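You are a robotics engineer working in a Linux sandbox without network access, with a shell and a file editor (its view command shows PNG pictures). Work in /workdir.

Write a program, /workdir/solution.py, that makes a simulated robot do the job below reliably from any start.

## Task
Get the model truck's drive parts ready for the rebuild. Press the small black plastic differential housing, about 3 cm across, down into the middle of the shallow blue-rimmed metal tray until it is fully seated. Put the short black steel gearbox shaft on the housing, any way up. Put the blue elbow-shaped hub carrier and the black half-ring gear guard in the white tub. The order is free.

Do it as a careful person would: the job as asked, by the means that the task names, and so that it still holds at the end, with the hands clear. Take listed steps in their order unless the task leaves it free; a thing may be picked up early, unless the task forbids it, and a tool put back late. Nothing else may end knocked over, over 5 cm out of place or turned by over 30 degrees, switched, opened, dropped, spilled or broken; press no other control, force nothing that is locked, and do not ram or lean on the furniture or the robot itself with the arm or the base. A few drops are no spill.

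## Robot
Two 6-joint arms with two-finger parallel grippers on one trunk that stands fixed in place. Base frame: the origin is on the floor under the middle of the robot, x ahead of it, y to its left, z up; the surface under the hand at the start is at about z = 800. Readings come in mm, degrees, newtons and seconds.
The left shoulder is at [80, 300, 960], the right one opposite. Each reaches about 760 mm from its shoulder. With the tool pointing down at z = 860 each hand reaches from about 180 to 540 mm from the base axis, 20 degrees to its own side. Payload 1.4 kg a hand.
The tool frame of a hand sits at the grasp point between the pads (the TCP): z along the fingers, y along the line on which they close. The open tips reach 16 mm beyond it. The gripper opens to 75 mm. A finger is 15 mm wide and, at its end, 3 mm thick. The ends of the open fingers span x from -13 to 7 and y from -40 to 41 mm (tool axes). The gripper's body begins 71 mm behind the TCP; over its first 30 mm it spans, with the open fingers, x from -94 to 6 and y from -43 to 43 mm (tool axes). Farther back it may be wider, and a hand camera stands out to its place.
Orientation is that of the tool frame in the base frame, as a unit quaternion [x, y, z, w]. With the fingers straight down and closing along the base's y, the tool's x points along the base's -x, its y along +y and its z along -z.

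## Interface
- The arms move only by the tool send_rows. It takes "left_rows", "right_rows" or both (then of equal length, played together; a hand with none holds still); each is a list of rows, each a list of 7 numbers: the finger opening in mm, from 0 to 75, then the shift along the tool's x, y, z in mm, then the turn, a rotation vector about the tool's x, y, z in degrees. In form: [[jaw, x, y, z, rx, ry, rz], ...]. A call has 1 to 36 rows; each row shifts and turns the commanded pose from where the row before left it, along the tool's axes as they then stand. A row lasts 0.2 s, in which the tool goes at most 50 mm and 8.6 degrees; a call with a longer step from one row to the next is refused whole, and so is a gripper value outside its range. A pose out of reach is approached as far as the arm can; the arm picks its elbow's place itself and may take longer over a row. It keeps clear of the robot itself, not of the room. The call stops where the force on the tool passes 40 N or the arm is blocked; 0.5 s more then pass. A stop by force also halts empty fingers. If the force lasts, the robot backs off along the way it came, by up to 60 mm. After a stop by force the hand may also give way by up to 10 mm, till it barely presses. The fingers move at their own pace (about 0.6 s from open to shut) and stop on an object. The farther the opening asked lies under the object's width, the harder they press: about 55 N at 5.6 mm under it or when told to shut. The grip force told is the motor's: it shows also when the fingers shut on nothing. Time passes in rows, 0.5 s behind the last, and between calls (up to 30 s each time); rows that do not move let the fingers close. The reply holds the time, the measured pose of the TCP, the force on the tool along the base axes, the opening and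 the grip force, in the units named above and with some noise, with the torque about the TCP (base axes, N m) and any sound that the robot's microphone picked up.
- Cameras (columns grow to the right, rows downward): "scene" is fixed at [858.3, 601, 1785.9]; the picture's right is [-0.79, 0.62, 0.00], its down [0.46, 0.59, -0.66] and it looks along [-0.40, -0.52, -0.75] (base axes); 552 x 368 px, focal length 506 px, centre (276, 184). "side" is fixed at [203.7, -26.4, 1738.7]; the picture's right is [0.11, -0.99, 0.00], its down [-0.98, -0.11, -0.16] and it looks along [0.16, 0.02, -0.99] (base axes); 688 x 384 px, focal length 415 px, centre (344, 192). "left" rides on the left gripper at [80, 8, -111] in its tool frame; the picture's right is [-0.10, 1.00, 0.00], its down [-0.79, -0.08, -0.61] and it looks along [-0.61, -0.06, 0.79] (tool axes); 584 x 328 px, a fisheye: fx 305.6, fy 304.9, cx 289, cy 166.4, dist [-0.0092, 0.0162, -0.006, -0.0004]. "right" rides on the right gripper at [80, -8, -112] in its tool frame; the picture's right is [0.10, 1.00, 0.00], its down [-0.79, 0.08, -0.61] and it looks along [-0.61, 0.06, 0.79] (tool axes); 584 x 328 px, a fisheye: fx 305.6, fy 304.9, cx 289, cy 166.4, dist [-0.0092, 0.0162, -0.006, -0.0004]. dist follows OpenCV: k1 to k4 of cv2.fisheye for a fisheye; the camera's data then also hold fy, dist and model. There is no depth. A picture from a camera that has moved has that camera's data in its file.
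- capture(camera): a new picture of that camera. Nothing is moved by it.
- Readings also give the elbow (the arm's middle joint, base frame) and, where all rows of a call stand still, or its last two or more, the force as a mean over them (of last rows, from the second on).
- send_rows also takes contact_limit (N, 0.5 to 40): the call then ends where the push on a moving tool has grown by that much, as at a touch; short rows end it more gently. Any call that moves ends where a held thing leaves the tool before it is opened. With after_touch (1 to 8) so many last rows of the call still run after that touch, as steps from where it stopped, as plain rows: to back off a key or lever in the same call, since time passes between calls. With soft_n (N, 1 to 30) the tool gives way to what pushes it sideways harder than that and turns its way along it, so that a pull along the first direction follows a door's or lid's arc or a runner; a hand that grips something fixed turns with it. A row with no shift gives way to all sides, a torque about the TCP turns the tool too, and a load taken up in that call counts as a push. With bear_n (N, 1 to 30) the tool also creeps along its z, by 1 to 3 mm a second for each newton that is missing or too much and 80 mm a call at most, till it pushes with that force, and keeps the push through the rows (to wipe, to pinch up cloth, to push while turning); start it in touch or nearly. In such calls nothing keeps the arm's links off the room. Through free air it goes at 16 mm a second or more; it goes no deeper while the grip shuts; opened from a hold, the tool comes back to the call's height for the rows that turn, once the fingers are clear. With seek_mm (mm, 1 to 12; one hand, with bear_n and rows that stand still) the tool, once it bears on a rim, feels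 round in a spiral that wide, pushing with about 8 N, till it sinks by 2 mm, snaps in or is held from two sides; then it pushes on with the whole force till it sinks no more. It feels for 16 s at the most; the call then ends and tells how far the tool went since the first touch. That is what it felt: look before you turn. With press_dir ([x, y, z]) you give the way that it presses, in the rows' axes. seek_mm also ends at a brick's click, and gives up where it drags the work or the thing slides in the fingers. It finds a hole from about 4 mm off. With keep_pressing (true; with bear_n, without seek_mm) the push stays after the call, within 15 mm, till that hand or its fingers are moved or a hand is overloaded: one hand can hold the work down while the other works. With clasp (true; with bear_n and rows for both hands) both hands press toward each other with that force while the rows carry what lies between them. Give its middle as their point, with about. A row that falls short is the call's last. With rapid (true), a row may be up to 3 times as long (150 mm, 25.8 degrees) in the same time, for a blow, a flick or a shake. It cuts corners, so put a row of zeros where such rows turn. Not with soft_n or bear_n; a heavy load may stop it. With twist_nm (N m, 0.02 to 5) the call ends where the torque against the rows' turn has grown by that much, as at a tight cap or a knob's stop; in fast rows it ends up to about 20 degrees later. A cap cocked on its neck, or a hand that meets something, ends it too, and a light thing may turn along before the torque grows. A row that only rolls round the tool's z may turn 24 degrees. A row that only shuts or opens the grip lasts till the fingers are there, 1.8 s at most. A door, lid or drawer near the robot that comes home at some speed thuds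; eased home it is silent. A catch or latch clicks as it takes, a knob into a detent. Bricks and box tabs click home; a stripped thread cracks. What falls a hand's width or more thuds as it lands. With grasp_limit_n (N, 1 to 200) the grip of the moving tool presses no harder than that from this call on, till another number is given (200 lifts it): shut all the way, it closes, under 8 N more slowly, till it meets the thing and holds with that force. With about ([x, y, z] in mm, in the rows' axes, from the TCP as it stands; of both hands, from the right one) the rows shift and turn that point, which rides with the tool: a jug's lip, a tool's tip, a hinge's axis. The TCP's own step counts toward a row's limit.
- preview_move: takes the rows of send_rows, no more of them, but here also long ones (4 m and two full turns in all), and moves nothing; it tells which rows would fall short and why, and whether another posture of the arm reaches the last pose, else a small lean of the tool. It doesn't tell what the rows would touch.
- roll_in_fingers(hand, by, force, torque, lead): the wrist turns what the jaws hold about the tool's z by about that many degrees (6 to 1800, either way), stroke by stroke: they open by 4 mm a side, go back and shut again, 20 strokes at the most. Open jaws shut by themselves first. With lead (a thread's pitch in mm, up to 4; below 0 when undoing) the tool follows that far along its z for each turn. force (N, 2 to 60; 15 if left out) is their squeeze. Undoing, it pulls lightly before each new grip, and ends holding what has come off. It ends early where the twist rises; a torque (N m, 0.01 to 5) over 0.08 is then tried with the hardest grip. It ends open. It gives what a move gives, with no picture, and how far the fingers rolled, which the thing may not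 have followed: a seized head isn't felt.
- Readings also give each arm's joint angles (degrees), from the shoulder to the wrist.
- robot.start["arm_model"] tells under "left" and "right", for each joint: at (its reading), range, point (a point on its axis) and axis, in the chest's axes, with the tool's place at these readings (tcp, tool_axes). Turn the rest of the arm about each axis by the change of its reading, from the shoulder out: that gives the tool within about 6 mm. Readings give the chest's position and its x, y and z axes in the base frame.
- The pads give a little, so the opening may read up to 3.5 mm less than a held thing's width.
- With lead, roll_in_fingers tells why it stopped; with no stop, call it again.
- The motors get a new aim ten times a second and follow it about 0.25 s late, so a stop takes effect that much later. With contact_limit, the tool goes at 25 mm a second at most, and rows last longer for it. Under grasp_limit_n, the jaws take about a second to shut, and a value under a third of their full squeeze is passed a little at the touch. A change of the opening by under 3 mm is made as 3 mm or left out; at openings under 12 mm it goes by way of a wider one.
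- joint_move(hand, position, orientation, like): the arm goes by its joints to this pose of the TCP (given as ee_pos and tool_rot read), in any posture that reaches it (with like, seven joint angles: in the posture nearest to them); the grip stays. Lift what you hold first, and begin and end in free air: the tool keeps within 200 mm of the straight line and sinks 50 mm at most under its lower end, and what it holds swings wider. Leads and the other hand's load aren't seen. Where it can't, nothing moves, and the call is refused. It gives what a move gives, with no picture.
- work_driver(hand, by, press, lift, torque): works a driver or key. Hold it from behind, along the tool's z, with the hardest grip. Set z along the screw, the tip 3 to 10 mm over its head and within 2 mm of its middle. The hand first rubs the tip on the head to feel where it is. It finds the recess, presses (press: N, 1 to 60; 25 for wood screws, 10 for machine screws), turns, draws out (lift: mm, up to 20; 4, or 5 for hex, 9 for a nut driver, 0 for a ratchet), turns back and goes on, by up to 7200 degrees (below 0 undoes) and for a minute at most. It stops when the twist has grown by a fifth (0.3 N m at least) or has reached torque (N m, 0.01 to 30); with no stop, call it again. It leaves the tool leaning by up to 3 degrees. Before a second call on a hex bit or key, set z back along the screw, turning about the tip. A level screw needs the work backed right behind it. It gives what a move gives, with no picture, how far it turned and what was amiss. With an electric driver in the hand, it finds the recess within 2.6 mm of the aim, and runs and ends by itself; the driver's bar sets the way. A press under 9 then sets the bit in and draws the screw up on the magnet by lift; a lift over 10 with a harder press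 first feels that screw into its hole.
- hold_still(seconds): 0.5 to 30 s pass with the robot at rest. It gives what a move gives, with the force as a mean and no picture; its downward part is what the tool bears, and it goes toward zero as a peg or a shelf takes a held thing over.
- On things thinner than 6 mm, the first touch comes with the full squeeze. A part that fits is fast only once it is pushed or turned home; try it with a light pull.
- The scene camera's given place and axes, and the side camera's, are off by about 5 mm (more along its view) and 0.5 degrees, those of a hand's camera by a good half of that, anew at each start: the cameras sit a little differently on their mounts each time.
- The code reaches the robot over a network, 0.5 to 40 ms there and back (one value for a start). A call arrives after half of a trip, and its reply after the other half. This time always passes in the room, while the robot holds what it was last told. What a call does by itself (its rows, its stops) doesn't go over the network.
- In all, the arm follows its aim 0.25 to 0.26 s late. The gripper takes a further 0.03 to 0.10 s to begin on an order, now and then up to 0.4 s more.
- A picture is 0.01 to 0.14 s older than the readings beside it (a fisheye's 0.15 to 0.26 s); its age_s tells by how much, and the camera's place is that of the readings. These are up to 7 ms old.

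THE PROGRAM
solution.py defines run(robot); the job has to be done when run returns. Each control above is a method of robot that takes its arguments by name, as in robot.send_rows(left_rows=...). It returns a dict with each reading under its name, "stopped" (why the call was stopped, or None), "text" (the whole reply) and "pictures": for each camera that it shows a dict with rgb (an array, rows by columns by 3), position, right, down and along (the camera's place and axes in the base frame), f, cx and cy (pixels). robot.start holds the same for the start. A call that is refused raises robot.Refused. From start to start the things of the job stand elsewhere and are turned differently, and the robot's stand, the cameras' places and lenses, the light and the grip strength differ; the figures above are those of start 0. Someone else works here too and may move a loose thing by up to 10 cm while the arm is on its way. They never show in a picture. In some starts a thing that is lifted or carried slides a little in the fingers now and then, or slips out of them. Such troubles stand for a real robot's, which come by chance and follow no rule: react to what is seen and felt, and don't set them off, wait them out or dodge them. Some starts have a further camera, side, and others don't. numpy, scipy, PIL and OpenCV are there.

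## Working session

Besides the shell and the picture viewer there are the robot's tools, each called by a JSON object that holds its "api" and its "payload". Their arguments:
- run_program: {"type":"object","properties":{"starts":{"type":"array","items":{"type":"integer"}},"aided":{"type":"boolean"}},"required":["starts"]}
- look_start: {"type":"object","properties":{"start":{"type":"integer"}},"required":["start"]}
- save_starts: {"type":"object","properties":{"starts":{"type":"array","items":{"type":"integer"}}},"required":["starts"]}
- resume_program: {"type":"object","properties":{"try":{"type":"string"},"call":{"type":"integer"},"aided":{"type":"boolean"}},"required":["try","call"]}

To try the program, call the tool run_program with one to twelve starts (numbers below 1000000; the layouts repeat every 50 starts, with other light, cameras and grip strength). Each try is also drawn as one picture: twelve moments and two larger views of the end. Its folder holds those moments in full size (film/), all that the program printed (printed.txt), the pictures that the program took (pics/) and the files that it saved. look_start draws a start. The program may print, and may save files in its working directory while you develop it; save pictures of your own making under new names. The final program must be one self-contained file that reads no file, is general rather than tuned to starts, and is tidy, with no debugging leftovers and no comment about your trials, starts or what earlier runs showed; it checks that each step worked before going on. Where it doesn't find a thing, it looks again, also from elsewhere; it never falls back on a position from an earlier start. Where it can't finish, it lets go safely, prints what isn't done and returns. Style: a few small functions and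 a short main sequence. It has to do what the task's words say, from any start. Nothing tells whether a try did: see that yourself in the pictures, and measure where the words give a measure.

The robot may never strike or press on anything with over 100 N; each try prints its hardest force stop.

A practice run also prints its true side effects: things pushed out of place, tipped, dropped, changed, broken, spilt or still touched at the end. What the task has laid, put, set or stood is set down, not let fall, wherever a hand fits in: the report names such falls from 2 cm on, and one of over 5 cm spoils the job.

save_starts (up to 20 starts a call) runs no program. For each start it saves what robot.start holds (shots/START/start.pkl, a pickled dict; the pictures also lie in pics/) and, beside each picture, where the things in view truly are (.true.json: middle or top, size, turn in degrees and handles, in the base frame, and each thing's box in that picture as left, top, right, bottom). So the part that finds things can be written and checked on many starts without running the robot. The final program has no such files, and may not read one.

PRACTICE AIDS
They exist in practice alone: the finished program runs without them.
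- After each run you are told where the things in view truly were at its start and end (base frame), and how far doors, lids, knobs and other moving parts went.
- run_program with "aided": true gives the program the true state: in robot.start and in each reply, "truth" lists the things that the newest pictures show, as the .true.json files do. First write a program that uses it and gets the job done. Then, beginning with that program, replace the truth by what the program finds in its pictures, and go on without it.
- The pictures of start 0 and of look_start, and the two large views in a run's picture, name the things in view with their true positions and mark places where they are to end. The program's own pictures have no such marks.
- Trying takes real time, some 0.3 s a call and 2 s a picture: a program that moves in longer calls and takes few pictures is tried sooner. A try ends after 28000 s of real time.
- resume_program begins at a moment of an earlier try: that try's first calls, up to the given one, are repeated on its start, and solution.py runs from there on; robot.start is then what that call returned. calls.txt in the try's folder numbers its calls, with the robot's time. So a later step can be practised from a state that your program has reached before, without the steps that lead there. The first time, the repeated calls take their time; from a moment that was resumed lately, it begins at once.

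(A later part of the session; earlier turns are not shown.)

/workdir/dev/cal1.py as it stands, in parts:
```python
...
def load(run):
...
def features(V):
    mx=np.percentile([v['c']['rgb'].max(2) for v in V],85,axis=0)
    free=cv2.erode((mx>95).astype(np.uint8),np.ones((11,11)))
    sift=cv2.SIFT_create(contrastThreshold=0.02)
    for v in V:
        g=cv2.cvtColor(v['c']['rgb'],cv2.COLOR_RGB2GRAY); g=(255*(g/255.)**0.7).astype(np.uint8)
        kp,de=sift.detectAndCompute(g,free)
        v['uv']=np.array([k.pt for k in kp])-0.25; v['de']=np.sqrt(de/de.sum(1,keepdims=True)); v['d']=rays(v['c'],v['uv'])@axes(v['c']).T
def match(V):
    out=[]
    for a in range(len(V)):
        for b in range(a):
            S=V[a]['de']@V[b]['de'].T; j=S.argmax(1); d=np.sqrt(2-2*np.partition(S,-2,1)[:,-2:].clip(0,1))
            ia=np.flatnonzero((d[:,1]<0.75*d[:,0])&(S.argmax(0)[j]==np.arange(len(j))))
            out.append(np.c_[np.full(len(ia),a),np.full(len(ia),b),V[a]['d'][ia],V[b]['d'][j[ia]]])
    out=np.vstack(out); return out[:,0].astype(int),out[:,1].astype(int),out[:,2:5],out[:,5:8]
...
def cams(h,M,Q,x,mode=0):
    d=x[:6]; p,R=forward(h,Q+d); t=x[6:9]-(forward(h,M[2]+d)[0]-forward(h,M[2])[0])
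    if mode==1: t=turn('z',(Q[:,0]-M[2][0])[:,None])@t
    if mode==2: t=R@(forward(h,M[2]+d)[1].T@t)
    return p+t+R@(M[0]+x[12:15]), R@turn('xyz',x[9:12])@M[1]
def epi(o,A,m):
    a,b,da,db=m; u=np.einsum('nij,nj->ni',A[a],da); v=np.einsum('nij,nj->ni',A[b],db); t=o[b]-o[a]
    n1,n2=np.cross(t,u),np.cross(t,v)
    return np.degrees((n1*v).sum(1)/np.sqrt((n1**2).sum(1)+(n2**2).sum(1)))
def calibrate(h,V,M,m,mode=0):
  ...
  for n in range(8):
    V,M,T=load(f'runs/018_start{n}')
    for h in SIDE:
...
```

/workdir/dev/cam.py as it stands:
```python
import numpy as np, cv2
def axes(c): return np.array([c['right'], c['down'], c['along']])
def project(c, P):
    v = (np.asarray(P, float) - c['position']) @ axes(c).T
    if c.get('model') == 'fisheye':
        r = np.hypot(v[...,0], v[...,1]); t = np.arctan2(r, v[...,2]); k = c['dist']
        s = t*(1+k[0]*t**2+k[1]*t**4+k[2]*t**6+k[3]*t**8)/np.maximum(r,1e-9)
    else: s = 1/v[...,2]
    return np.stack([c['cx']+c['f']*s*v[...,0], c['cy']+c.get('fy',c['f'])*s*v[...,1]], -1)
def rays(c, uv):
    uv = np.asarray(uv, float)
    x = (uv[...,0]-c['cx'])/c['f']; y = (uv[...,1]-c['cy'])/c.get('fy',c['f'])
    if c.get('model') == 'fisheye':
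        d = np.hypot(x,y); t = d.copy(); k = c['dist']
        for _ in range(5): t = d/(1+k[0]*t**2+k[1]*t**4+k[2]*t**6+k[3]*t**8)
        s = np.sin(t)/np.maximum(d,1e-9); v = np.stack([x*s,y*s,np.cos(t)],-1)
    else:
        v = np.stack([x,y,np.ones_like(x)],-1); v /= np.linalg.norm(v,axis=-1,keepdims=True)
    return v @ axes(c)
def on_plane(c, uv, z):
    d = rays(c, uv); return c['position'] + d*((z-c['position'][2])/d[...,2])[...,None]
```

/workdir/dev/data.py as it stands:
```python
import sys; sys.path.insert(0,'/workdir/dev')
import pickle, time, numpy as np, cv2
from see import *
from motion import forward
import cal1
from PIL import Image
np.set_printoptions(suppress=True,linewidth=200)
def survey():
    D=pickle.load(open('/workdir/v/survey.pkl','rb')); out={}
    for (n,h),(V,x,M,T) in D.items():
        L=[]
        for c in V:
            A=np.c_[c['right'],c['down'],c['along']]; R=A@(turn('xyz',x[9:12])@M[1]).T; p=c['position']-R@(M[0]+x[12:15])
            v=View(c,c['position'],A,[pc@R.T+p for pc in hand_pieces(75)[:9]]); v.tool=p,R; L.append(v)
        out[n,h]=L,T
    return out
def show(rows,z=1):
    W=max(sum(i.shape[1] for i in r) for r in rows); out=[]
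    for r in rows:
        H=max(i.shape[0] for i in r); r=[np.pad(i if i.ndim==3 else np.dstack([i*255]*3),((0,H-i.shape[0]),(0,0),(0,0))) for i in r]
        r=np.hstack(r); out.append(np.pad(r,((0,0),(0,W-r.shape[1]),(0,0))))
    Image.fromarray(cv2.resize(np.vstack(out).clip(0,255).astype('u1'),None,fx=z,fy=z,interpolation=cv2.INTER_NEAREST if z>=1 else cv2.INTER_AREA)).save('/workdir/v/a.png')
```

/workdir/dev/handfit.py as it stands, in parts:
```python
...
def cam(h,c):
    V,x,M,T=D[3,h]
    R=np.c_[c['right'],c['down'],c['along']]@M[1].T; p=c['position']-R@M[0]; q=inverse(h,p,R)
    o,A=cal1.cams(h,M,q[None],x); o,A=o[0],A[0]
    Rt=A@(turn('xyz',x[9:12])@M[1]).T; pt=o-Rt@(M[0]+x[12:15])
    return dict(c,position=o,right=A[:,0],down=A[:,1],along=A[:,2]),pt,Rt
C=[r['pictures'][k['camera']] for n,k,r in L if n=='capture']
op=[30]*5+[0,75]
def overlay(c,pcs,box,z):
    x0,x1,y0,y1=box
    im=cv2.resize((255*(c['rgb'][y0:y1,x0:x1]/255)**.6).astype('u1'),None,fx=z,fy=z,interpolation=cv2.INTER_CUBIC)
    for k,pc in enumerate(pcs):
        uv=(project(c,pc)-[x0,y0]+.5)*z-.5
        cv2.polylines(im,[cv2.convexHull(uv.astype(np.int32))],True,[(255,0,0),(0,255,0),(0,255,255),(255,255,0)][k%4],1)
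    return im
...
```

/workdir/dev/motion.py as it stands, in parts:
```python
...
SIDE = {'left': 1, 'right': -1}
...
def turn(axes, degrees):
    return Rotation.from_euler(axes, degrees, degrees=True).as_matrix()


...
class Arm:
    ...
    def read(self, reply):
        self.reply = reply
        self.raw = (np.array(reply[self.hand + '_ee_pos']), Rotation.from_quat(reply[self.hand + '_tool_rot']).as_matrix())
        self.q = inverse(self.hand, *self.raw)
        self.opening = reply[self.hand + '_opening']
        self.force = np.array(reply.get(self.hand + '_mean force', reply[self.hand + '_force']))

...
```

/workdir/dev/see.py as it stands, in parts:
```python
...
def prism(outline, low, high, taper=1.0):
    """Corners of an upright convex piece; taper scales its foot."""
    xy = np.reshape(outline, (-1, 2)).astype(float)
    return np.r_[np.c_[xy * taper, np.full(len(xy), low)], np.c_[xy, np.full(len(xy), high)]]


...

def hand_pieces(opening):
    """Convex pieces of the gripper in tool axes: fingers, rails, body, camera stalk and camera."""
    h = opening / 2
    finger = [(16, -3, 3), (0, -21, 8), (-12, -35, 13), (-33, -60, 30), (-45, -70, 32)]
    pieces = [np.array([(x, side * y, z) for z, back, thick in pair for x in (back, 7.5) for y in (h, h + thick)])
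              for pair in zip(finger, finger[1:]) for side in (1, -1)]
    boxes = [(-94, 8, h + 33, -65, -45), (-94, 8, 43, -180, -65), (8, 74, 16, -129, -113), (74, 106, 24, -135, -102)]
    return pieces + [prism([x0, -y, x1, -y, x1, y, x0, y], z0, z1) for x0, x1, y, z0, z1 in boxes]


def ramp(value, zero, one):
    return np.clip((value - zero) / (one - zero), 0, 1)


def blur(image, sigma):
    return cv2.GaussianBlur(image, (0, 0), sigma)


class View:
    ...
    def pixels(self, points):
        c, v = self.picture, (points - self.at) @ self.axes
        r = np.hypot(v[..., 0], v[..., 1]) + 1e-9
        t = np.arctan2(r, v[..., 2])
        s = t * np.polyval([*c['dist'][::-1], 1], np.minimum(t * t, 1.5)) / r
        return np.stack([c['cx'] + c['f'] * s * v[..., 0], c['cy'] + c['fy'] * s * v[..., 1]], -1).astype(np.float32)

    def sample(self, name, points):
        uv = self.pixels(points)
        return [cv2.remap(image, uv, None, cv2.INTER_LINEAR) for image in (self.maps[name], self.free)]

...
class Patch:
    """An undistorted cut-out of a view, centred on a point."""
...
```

View /workdir/v/a.png

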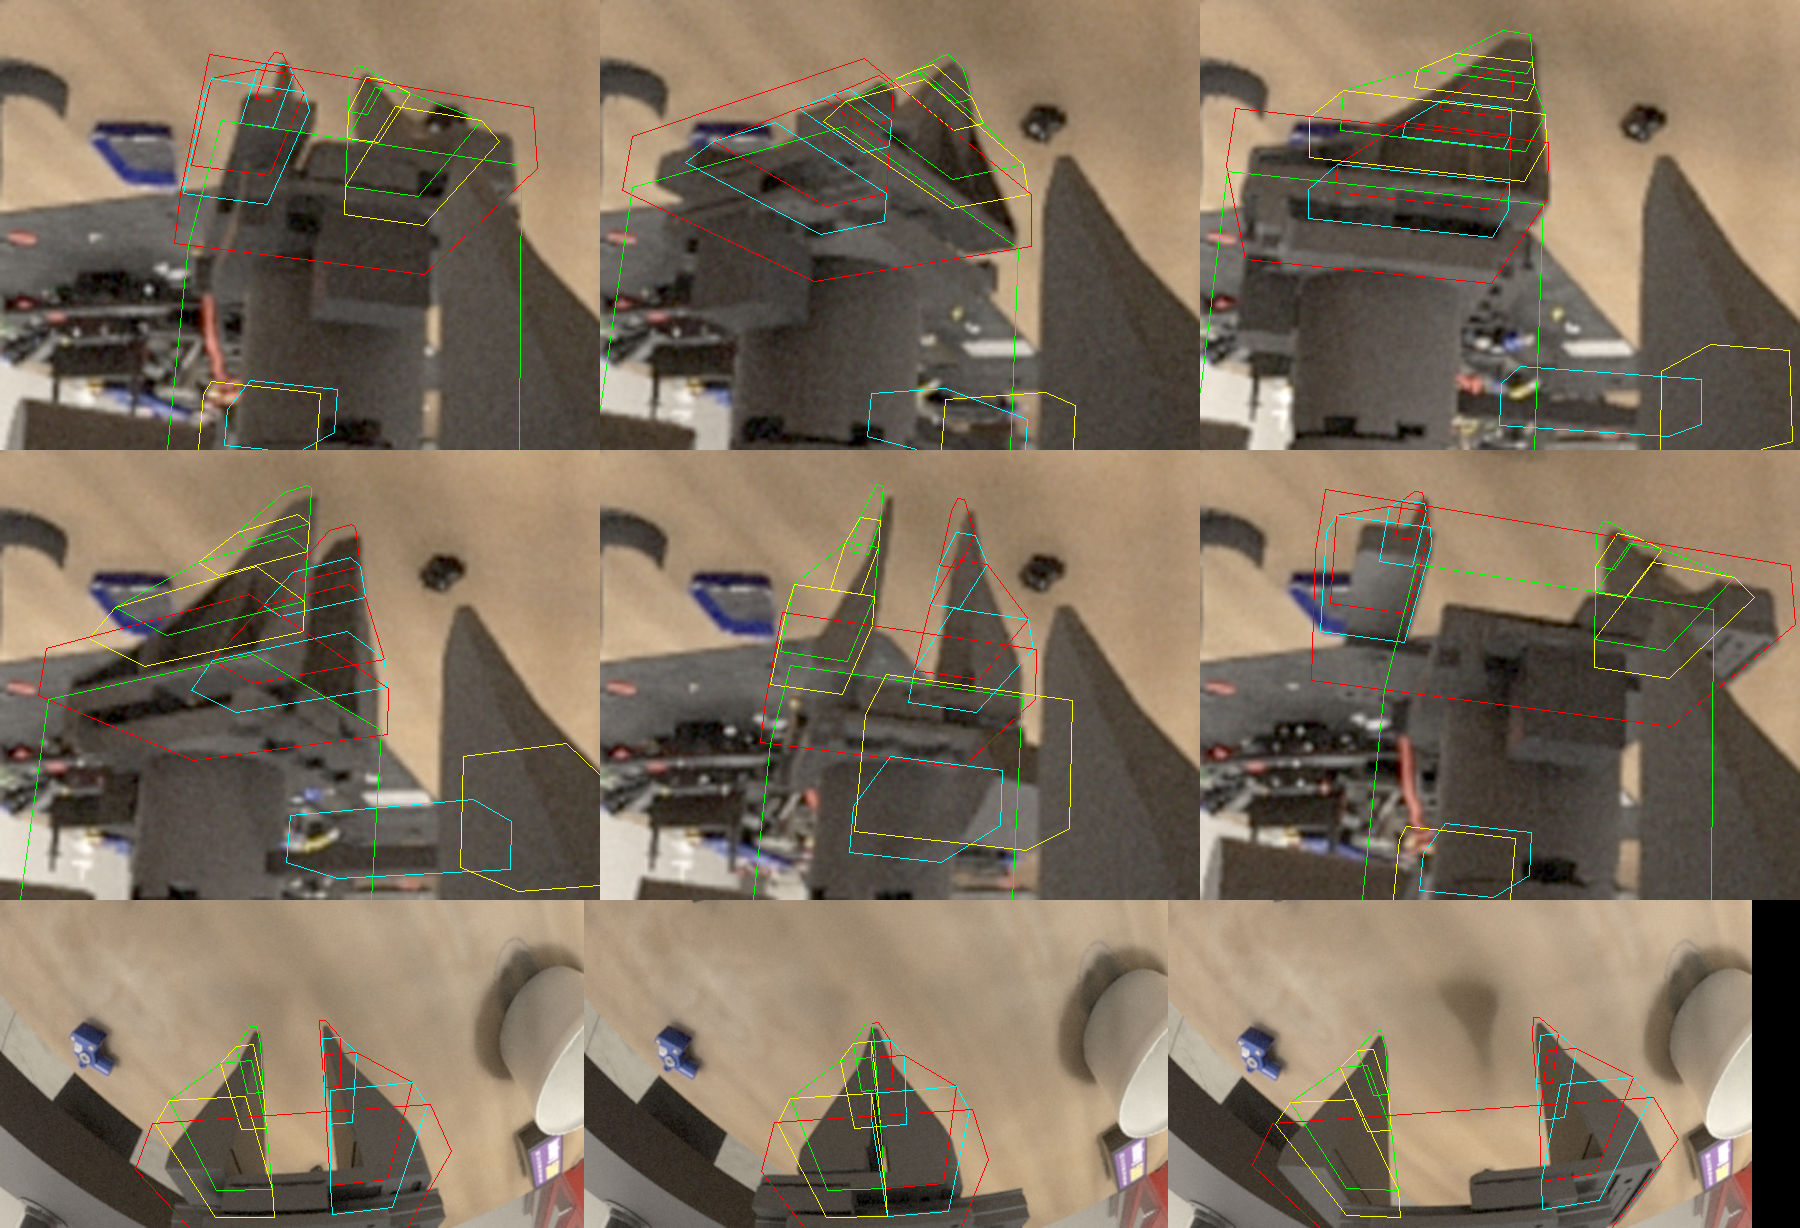

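```bash
cd /workdir; cat > dev/handfit2.py <<'E'
from handfit import *
from scipy.optimize import least_squares
Z=[16,4,-12,-32,-46,-58]
def model(w,h):
    S=np.c_[Z,w[:18].reshape(6,3)]
    pcs=[np.array([(x,side*y,z) for z,b,f,t in pair for x in (b,f) for y in (h,h+t)]) for pair in zip(S,S[1:]) for side in (1,-1)]
    x0,x1,yy,z1=w[18:22]
    pcs+=[prism([x0,-43,x1,-43,x1,43,x0,43],-80,z1)]
    return pcs
w0=np.r_[[-3,6,3, -14,6,5, -30,6,10, -50,6,20, -62,6,28, -72,6,32],-80,0,0,-60, 0,0,0]
sig=np.r_[[2,1,1, 5,2,3, 5,2,5, 8,2,5, 8,3,8, 8,3,8],10,5,1,8,4,4,4]
data=[]
for i in range(7):
    cr,_,_=cam('right',C[2*i]); cl,p,R=cam('left',C[2*i+1])
    for c,own in ((cr,0),(cl,1)):
        if own and i not in (0,5,6): continue
        rgb=cv2.GaussianBlur(c['rgb'].astype('f4'),(0,0),.7)
        seen=ramp(rgb[...,0]-rgb[...,2],40,22)
        valid=np.zeros(seen.shape,'f4')
        if own: valid[110:275,150:450]=1
        else:
            valid[85:150,272:352]=1; valid[85:118,230:272]=1
        data.append((c,own,p,R,op[i]/2,seen,valid))
def draw(c,pcs):
    im=np.zeros((328*2,584*2),'u1')
    for pc in pcs:
        m=(pc[:,None]+pc).reshape(-1,3)/2
        cv2.fillConvexPoly(im,cv2.convexHull(((project(c,m)*2+.5)*16).astype(np.int32)),255,shift=4)
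    return blur(cv2.resize(im,(584,328),interpolation=cv2.INTER_AREA).astype('f4')/255,1)
def f(u):
    w=w0+u*sig; out=[u*2]
    for c,own,p,R,h,seen,valid in data:
        pcs=[pc@R.T+p+(0 if own else w[22:25]) for pc in model(w,h)]
        out.append(((draw(c,pcs)-seen))[valid>0])
    return np.concatenate(out)
u=np.zeros(25)
for it in range(10):
    e=f(u); J=np.array([(f(u+d)-f(u-d))/(2*d.sum()) for d in np.diag(.5/sig)]); u+=np.linalg.solve(J@J.T,-J@e); print(round(e@e),end=' ')
w=w0+u*sig; print(); print(np.c_[Z,w[:18].reshape(6,3)].round(1),w[18:].round(1))
rows=[[],[],[]]
for c,own,p,R,h,seen,valid in data:
    pcs=[pc@R.T+p+(0 if own else w[22:25]) for pc in model(w,h)]
    if own: rows[2].append(overlay(c,pcs,(0,584,0,328),1))
    elif h>0: rows[0 if len(rows[0])<3 else 1].append(overlay(c,pcs,(210,410,80,230),3))
show(rows)
E
python dev/handfit2.py
```

```text
16260 13214 10818 8984 7614 6754 6214 5893 5667 5520 
[[ 16.    0.1   4.6   1.3]
 [  4.  -12.2   6.5   3.6]
 [-12.  -23.5   5.1   7.3]
 [-32.  -37.2   5.1  15.6]
 [-46.  -78.9   5.7  20.7]
 [-58.  -59.7   5.2  26.9]] [-72.3  -1.7   0.  -62.7  -3.6  -1.5   2.7]
```

View /workdir/v/a.png

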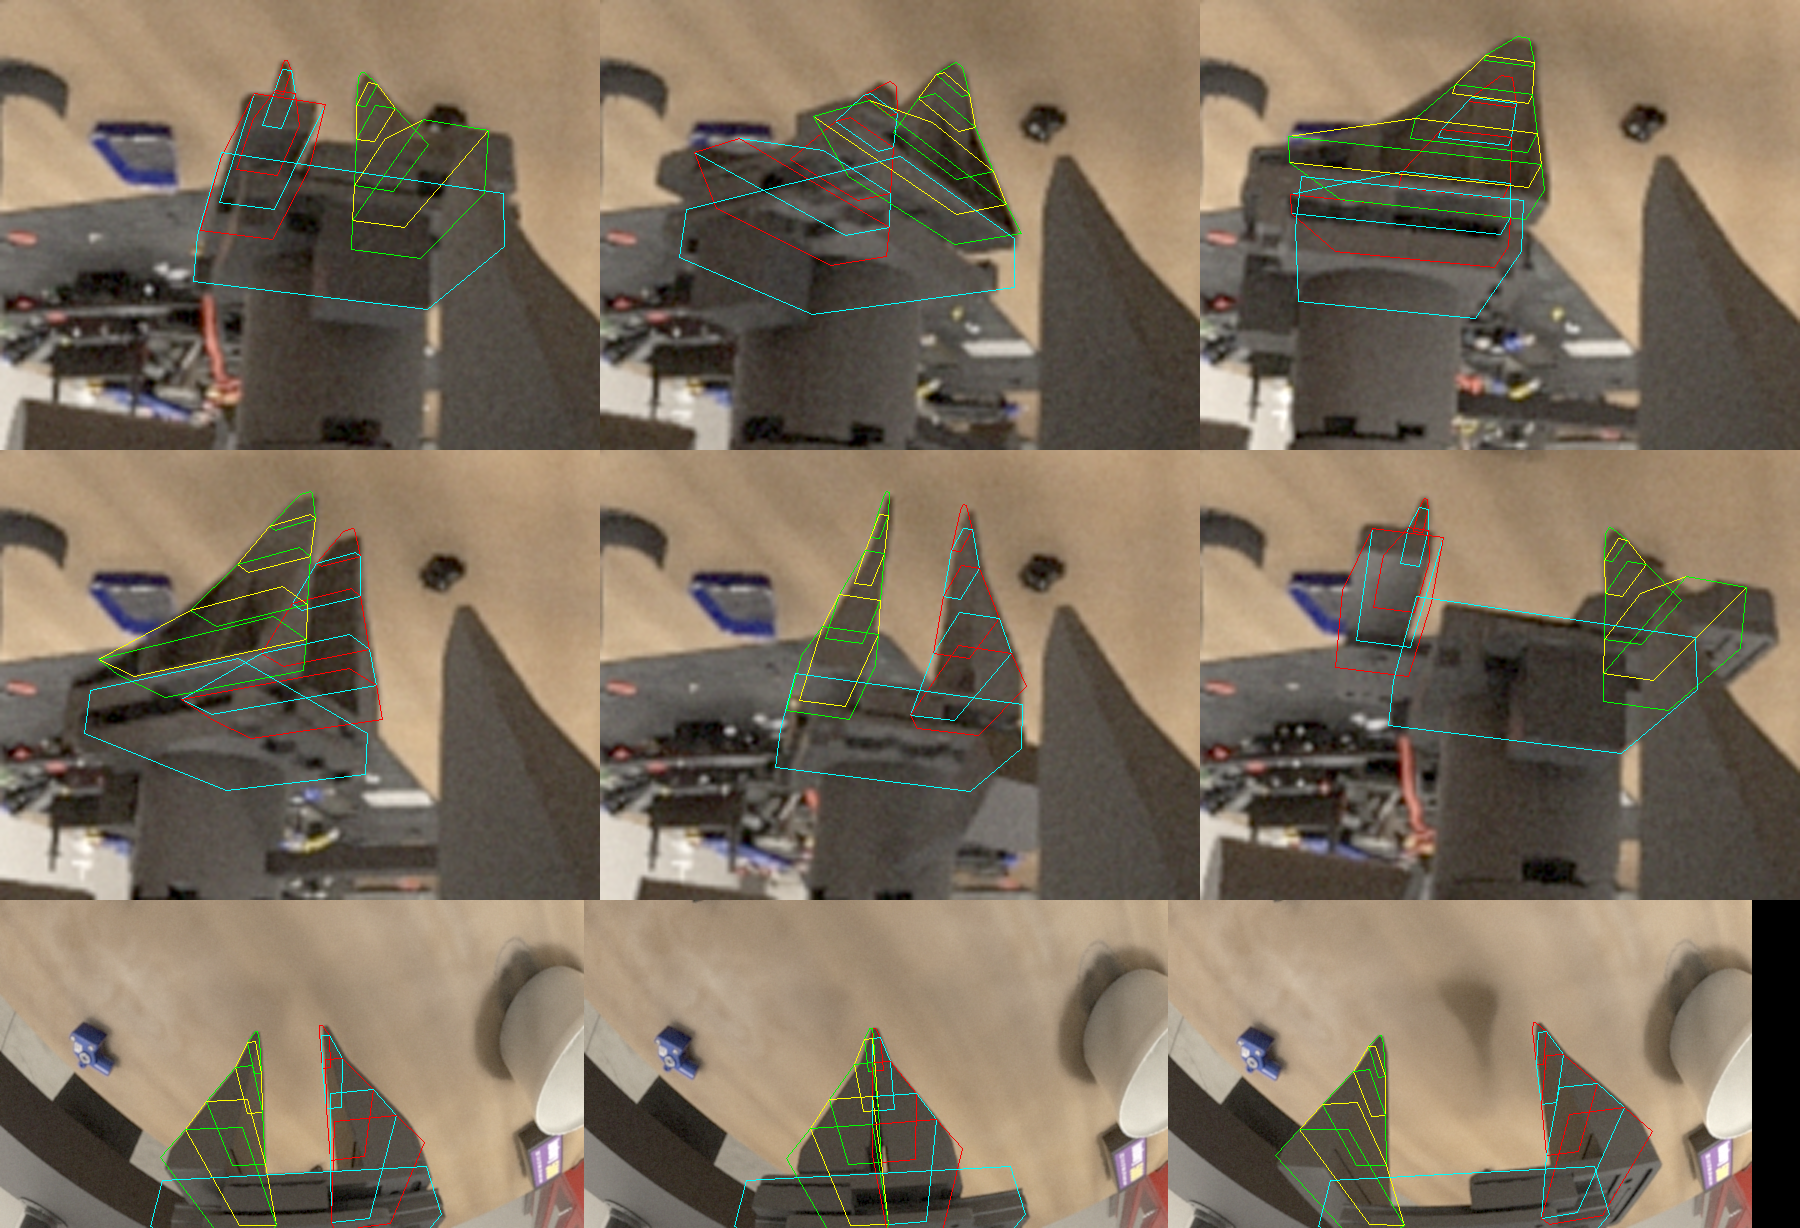

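```bash
cd /workdir
ls shots/0/pics start0/pics; python - <<'E'
import json
j=json.load(open('/workdir/shots/0/pics/'+sorted(f for f in __import__('os').listdir('/workdir/shots/0/pics') if 'side' in f and 'true' in f)[0]))
print({k:v for k,v in j.items() if k!='things'})
for t in j['things']:
    if any(w in t['name'] for w in ('tray','tub','hous','shaft','guard','carrier')): print(t)
E
```

```text
shots/0/pics:
000_left.json
000_left.png
000_left.true.json
000_right.json
000_right.png
000_right.true.json
000_scene.json
000_scene.png
000_scene.true.json
000_side.json
000_side.png
000_side.true.json

start0/pics:
000_left.json
000_left.png
000_right.json
000_right.png
000_scene.json
000_scene.png
000_side.json
000_side.png
{'time_s': 0.0}
{'name': 'differential housing', 'centre': [308.0, 60.0, 806.0], 'size': [27.0, 29.0, 13.0], 'yaw': -121.0, 'tilt': 0, 'foot_top_z': [800.0, 813.0], 'box': [307, 202, 317, 216]}
{'name': 'blue parts tray', 'top': [520.0, 27.0, 802.0], 'size': [44.0, 28.0], 'yaw': -20.0}
{'name': 'gearbox shaft', 'centre': [403.0, 73.0, 805.0], 'size': [20.0, 30.0, 10.0], 'yaw': 139.0, 'tilt': 0, 'foot_top_z': [800.0, 810.0], 'box': [305, 164, 319, 172]}
{'name': 'blue hub carrier', 'centre': [429.0, -18.0, 808.0], 'size': [39.0, 33.0, 17.0], 'yaw': -157.0, 'tilt': 0, 'foot_top_z': [800.0, 817.0], 'box': [345, 151, 360, 171]}
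{'name': 'screw tub', 'centre': [581.0, -79.0, 834.0], 'size': [114.0, 114.0, 67.0], 'yaw': 176.0, 'tilt': 0, 'foot_top_z': [800.0, 867.0], 'box': [363, 68, 414, 123]}
{'name': 'gear guard', 'centre': [534.0, 135.0, 810.0], 'size': [51.0, 43.0, 19.0], 'yaw': 102.0, 'tilt': 0, 'foot_top_z': [800.0, 819.0], 'box': [282, 101, 304, 120]}
```

View /workdir/start0/pics/000_side.png

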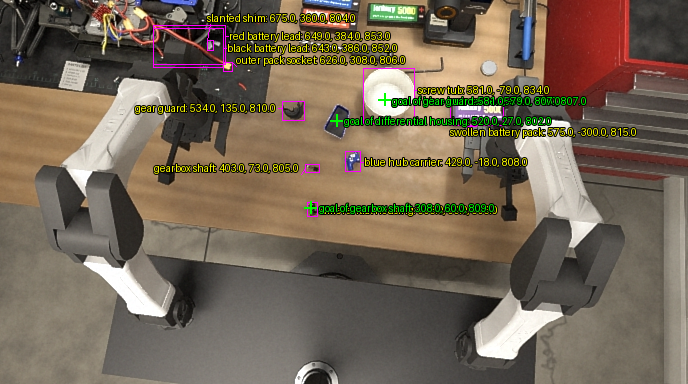

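```bash
cd /workdir; python - <<'E'
s=open('dev/see.py').read()
a=s.index('def hand_pieces'); b=s.index('def ramp')
s=s[:a]+'''def hand_pieces(opening):
    """Convex pieces of the gripper in tool axes: the fingers, the body, the camera's stalk and the camera."""
    h = opening / 2
    finger = [(16, -1, 2), (4, -12, 4), (-12, -24, 8), (-32, -41, 16), (-50, -72, 25), (-68, -82, 34)]
    pieces = [np.array([(x, side * y, z) for z, back, thick in pair for x in (back, 6) for y in (h, h + thick)])
              for pair in zip(finger, finger[1:]) for side in (1, -1)]
    boxes = [(-94, 1, 45, -180, -61), (0, 74, 16, -129, -113), (74, 106, 24, -135, -102)]
    return pieces + [prism([x0, -y, x1, -y, x1, y, x0, y], z0, z1) for x0, x1, y, z0, z1 in boxes]


'''+s[b:]
open('dev/see.py','w').write(s)
s=open('dev/data.py').read().replace('hand_pieces(75)[:9]','hand_pieces(75)[:-2]'); open('dev/data.py','w').write(s)
E
cat > dev/crops.py <<'E'
from data import *
S=survey()
print(S[0,'left'][1].keys())
name=sys.argv[1]; rad=float(sys.argv[2]); rows=[]
for n in eval(sys.argv[3]):
    row=[]
    c=[]
    for h in ('left','right'):
        V,T=S[n,h]; t=T[name]; P=np.array(t.get('centre',t.get('top')))
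        for v in V:
            p=Patch(v,'cover',P,rad)
            if p.free.mean()>.9: c.append((np.linalg.norm(v.at-P),v,p))
    c.sort(key=lambda k:k[0])
    for d,v,p in c[:8]:
        im=cv2.remap(v.picture['rgb'],cv2.resize(v.pixels(p.points),(220,220)),None,cv2.INTER_CUBIC); im=(255*(im/255)**.65).astype('u1')
        cv2.putText(im,'%d d%d'%(n,d),(2,14),0,.5,(255,0,0)); row.append(im)
    rows.append(row)
show(rows)
E
python dev/crops.py "gear guard" 40 "range(4)"; cp v/a.png v/b.png; python dev/crops.py "blue hub carrier" 32 "range(4)"
```

```text
dict_keys(['differential housing', 'blue parts tray top', 'gearbox shaft', 'blue hub carrier', 'screw tub', 'gear guard', '8 mm socket screw', 'swollen battery pack', 'wire offcut', 'outer pack socket', 'black battery lead', 'red battery lead', 'slanted shim', 'wide wedge shim'])
dict_keys(['differential housing', 'blue parts tray top', 'gearbox shaft', 'blue hub carrier', 'screw tub', 'gear guard', '8 mm socket screw', 'swollen battery pack', 'wire offcut', 'outer pack socket', 'black battery lead', 'red battery lead', 'slanted shim', 'wide wedge shim'])
```

View /workdir/v/b.png

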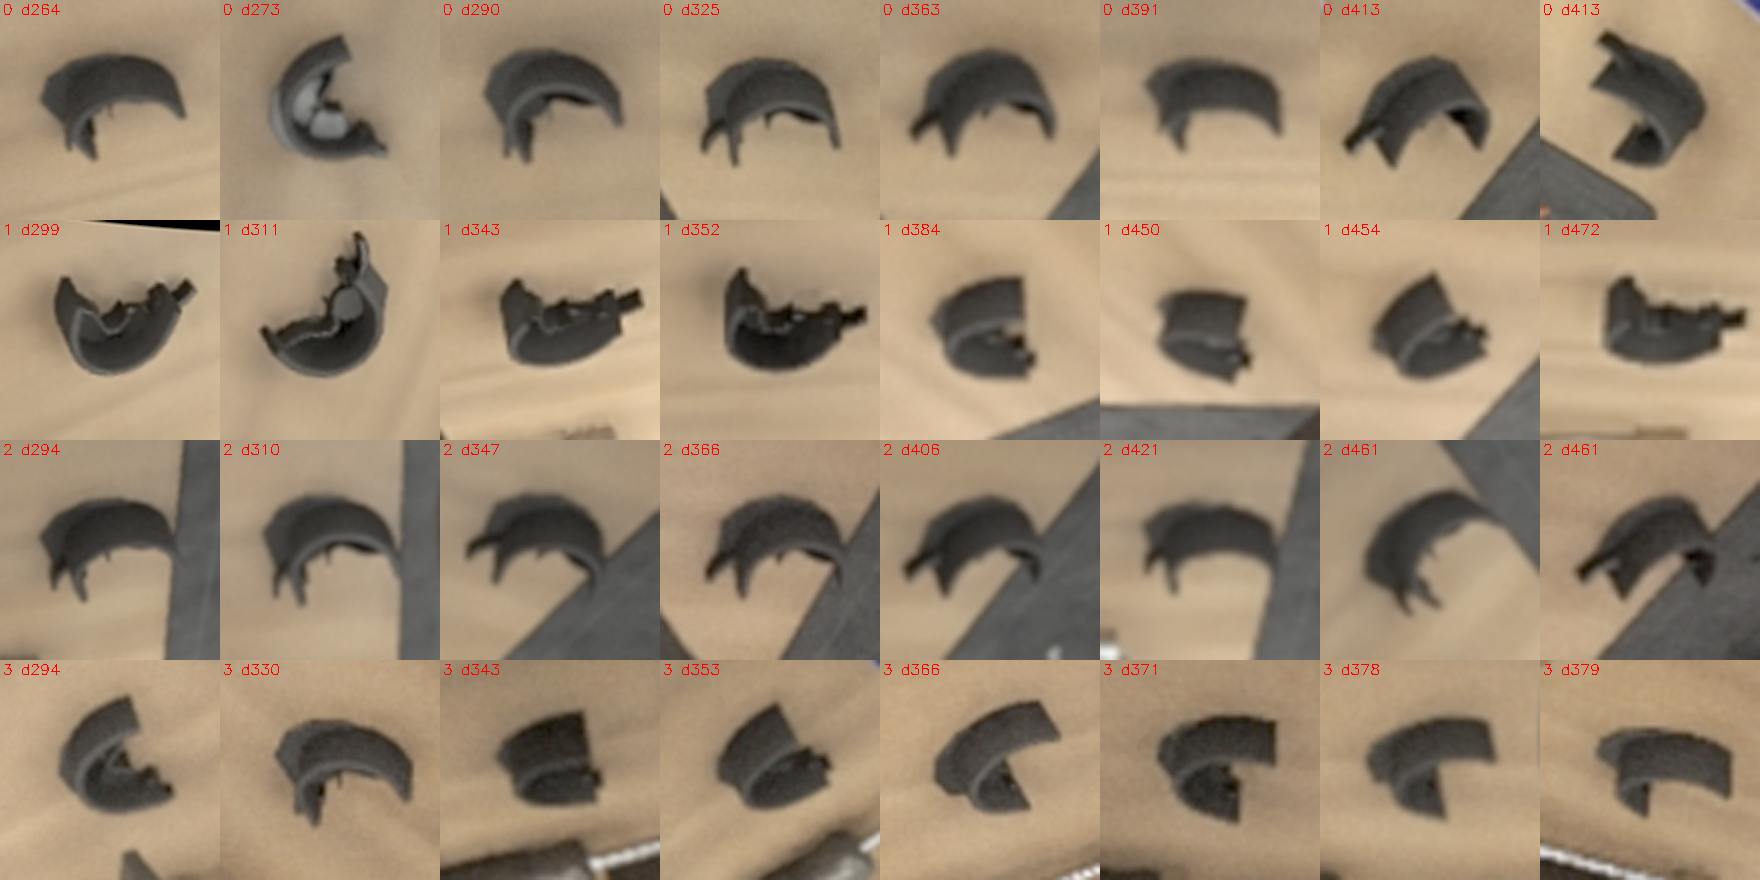

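View /workdir/v/a.png

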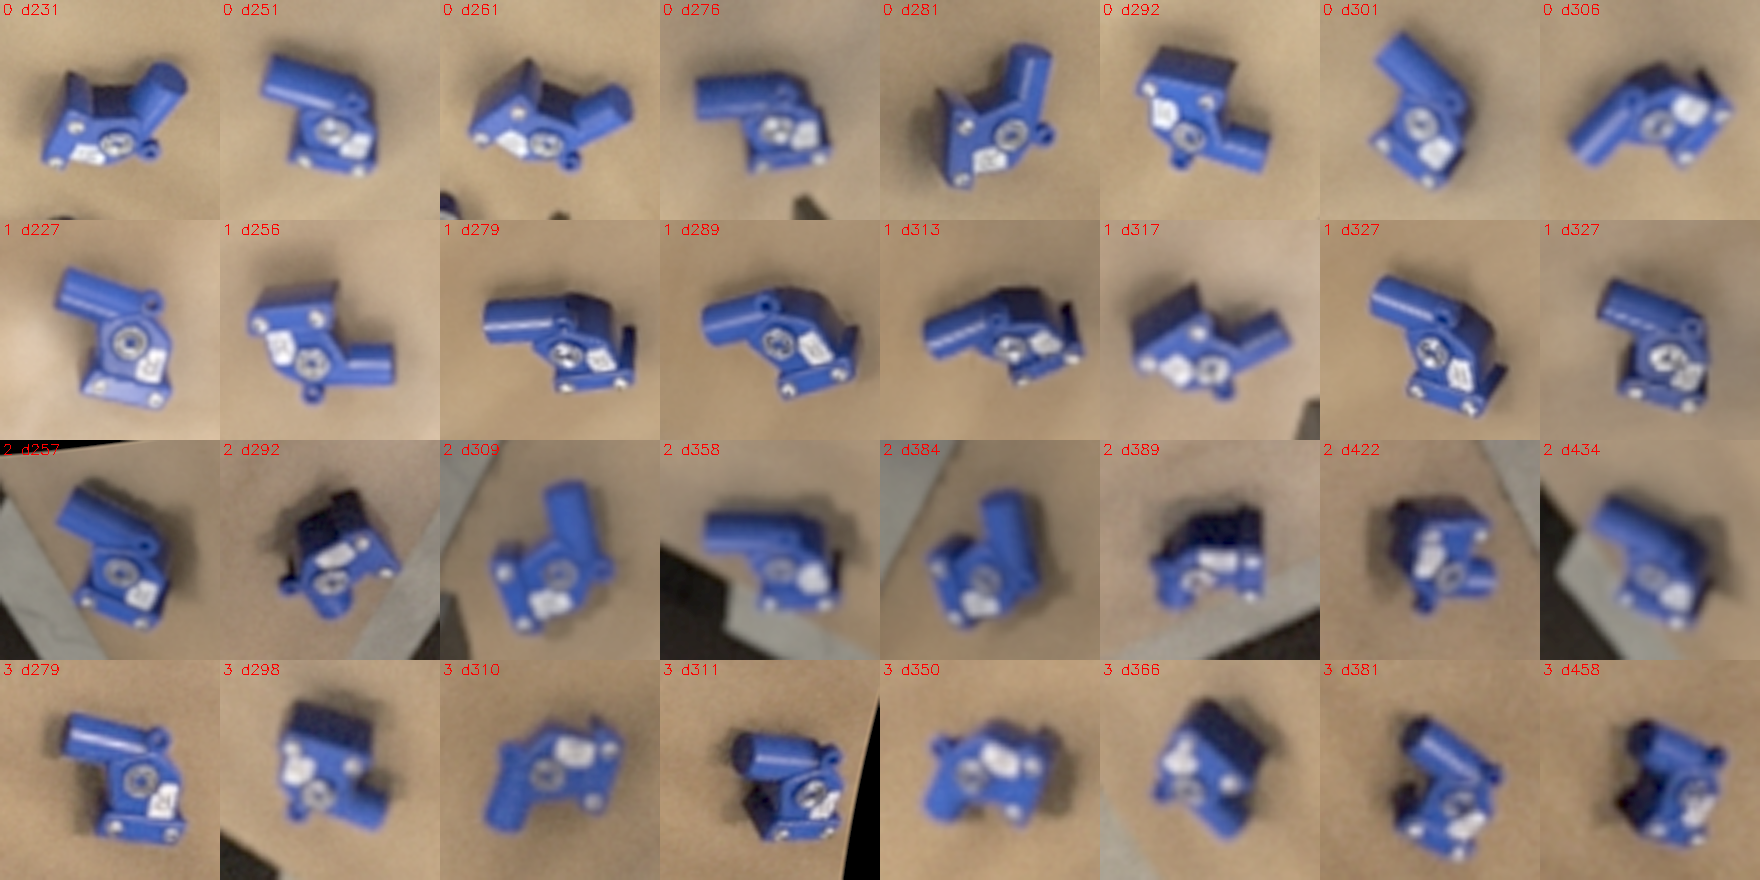

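```bash
cd /workdir; cat > dev/vox.py <<'E'
from data import *
from scipy.ndimage import shift as ndshift, gaussian_filter
from scipy.optimize import minimize
S=survey()
def sets(name,rad,maxd=430):
    out=[]
    for (n,h),(V,T) in S.items():
        t=T[name]; P=np.array(t.get('centre',t.get('top'))); P[2]=800
        W=[v for v in V if np.linalg.norm(v.at-P)<maxd and Patch(v,'cover',P+[0,0,8],rad).free.mean()>.9]
        if len(W)>=2: out.append([n,h,W,np.r_[P,t['yaw']]])
    return out
def carve(ss,rad,H,mapname='cover',step=1.):
    g=np.arange(-rad,rad+.1,step); z=np.arange(.5,H,step)
    G=np.stack(np.meshgrid(z,g[::-1],g,indexing='ij')[::-1],-1)
    acc=[]
    for n,h,W,p in ss:
        X=(G@turn('z',p[3]).T+p[:3]).reshape(len(z)*len(g),len(g),3)
        for v in W: acc.append(v.sample(mapname,X)[0].reshape(G.shape[:3]).astype('f2'))
    return np.array(acc),z
if __name__=='__main__':
    rows=[]
    for name,rad,H in (('gear guard',32,22),('blue hub carrier',26,20),('differential housing',20,16),('gearbox shaft',20,14)):
        ss=sets(name,rad); acc,z=carve(ss,rad,H); m=acc.astype('f4').mean(0); print(name,len(ss),len(acc))
        rows.append([cv2.resize(ramp(m[int(k)],.4,1),(260,260),interpolation=cv2.INTER_CUBIC) for k in np.linspace(0,H-4,7)])
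    show(rows)
E
python dev/vox.py
```

```text
gear guard 13 60
blue hub carrier 16 73
differential housing 16 93
gearbox shaft 16 84
```

View /workdir/v/a.png

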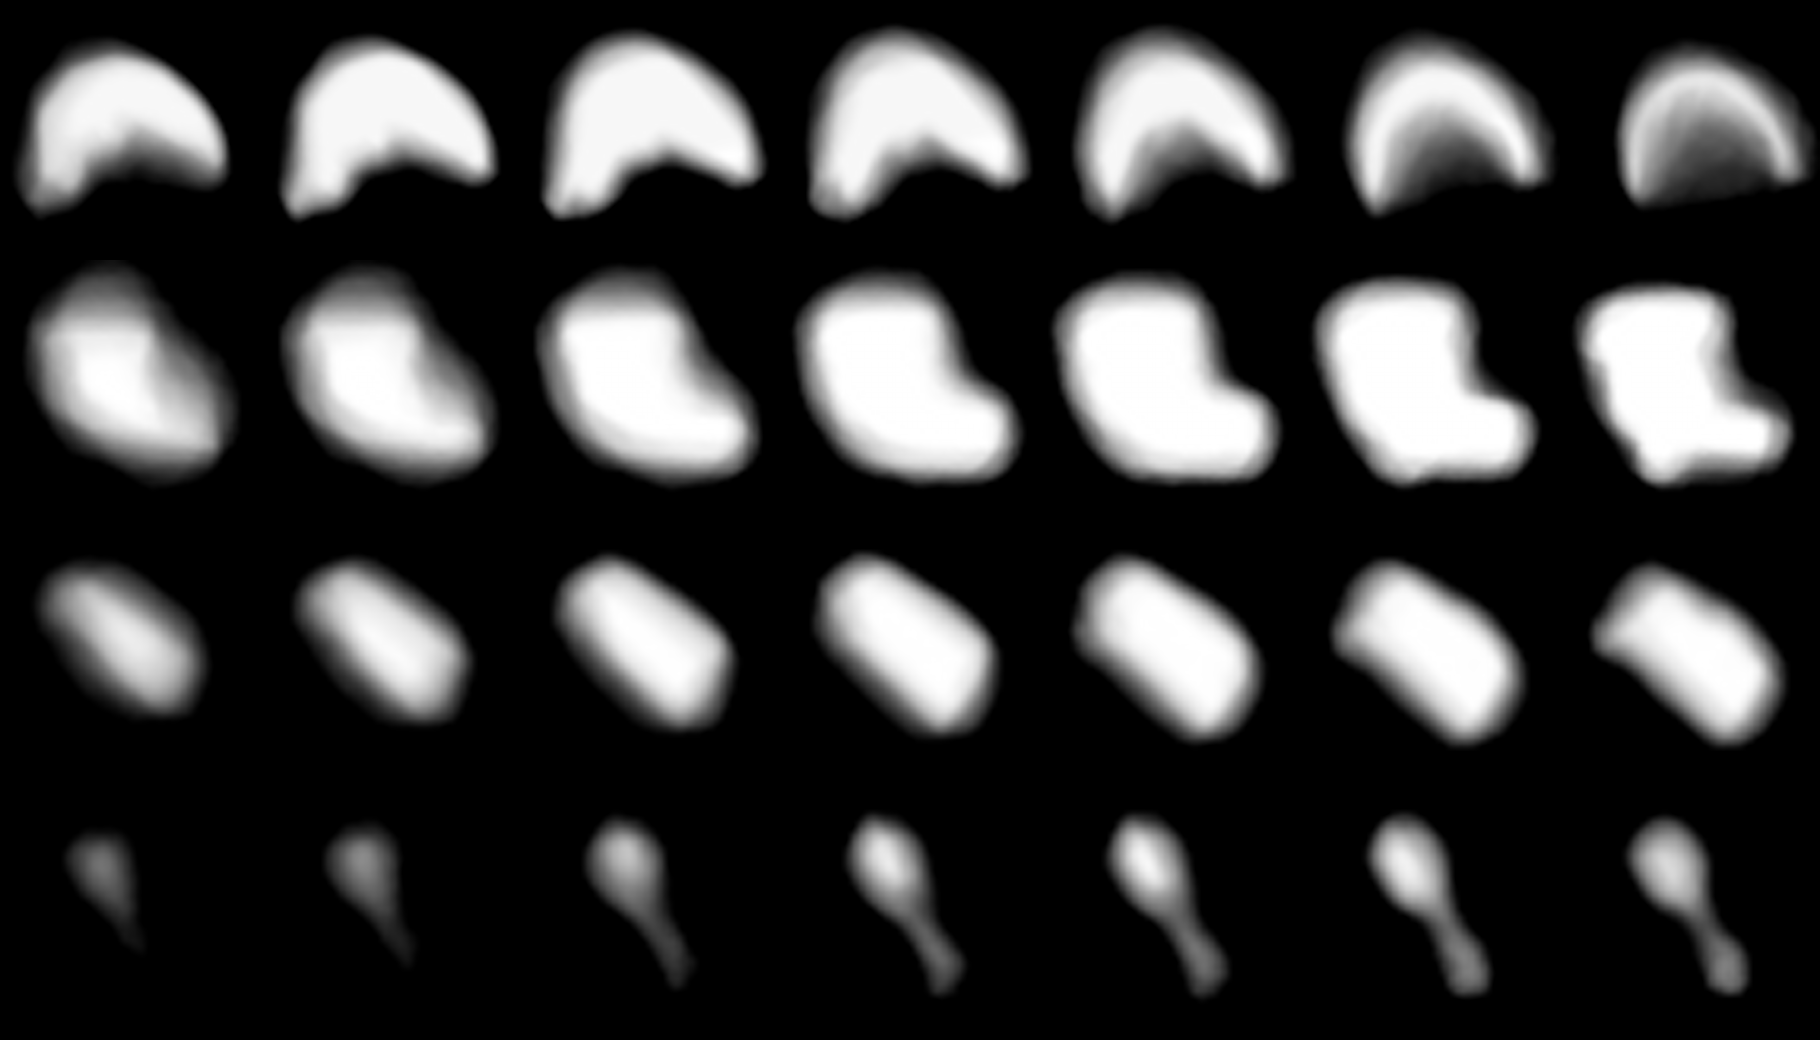

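```bash
cd /workdir; cat > dev/cal2.py <<'E'
from cal1 import *
import os
def tri(o,A,m):
    a,b,da,db=m; u=np.einsum('nij,nj->ni',A[a],da); v=np.einsum('nij,nj->ni',A[b],db); t=o[b]-o[a]
    n=np.cross(u,v); s=(np.cross(t,v)*n).sum(1)/(n*n).sum(1)
    return o[a]+s[:,None]*u, np.linalg.norm(n,axis=1)
if not os.path.exists('v/match.pkl'):
    out={}
    for n in range(8):
        V,M,T=load(f'runs/018_start{n}')
        for h in SIDE:
            features(V[h]); out[n,h]=(np.array([v['q'] for v in V[h]]),M[h],match(V[h]),T)
    pickle.dump(out,open('v/match.pkl','wb'))
D=pickle.load(open('v/match.pkl','rb'))
if __name__=='__main__':
  import matplotlib; matplotlib.use('Agg'); import matplotlib.pyplot as plt
  fig,ax=plt.subplots(4,8,figsize=(20,10))
  for i,((n,h),(Q,M,m,T)) in enumerate(D.items()):
    x,nz,*_=calibrate(h,[dict(q=q) for q in Q],M,m); o,A=cams(h,M,Q+nz,x)
    P,s=tri(o,A,m); ok=(np.abs(epi(o,A,m))<.15)&(s>.25)&(np.abs(P[:,2]-800)<25)
    a=ax[i//8*2,i%8]; a.scatter(P[ok,0],P[ok,1],c=P[ok,2],s=6,vmin=794,vmax=812,cmap='jet'); a.set_title(f'{n} {h} {ok.sum()}')
    ax[i//8*2+1,i%8].hist(P[ok,2],np.arange(785,825,1))
  plt.tight_layout(); plt.savefig('v/a.png',dpi=85)
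E
python dev/cal2.py
```

```text
Traceback (most recent call last):
  File "/workdir/dev/cal2.py", line 16, in <module>
    import matplotlib; matplotlib.use('Agg'); import matplotlib.pyplot as plt
    ^^^^^^^^^^^^^^^^^
ModuleNotFoundError: No module named 'matplotlib'
```

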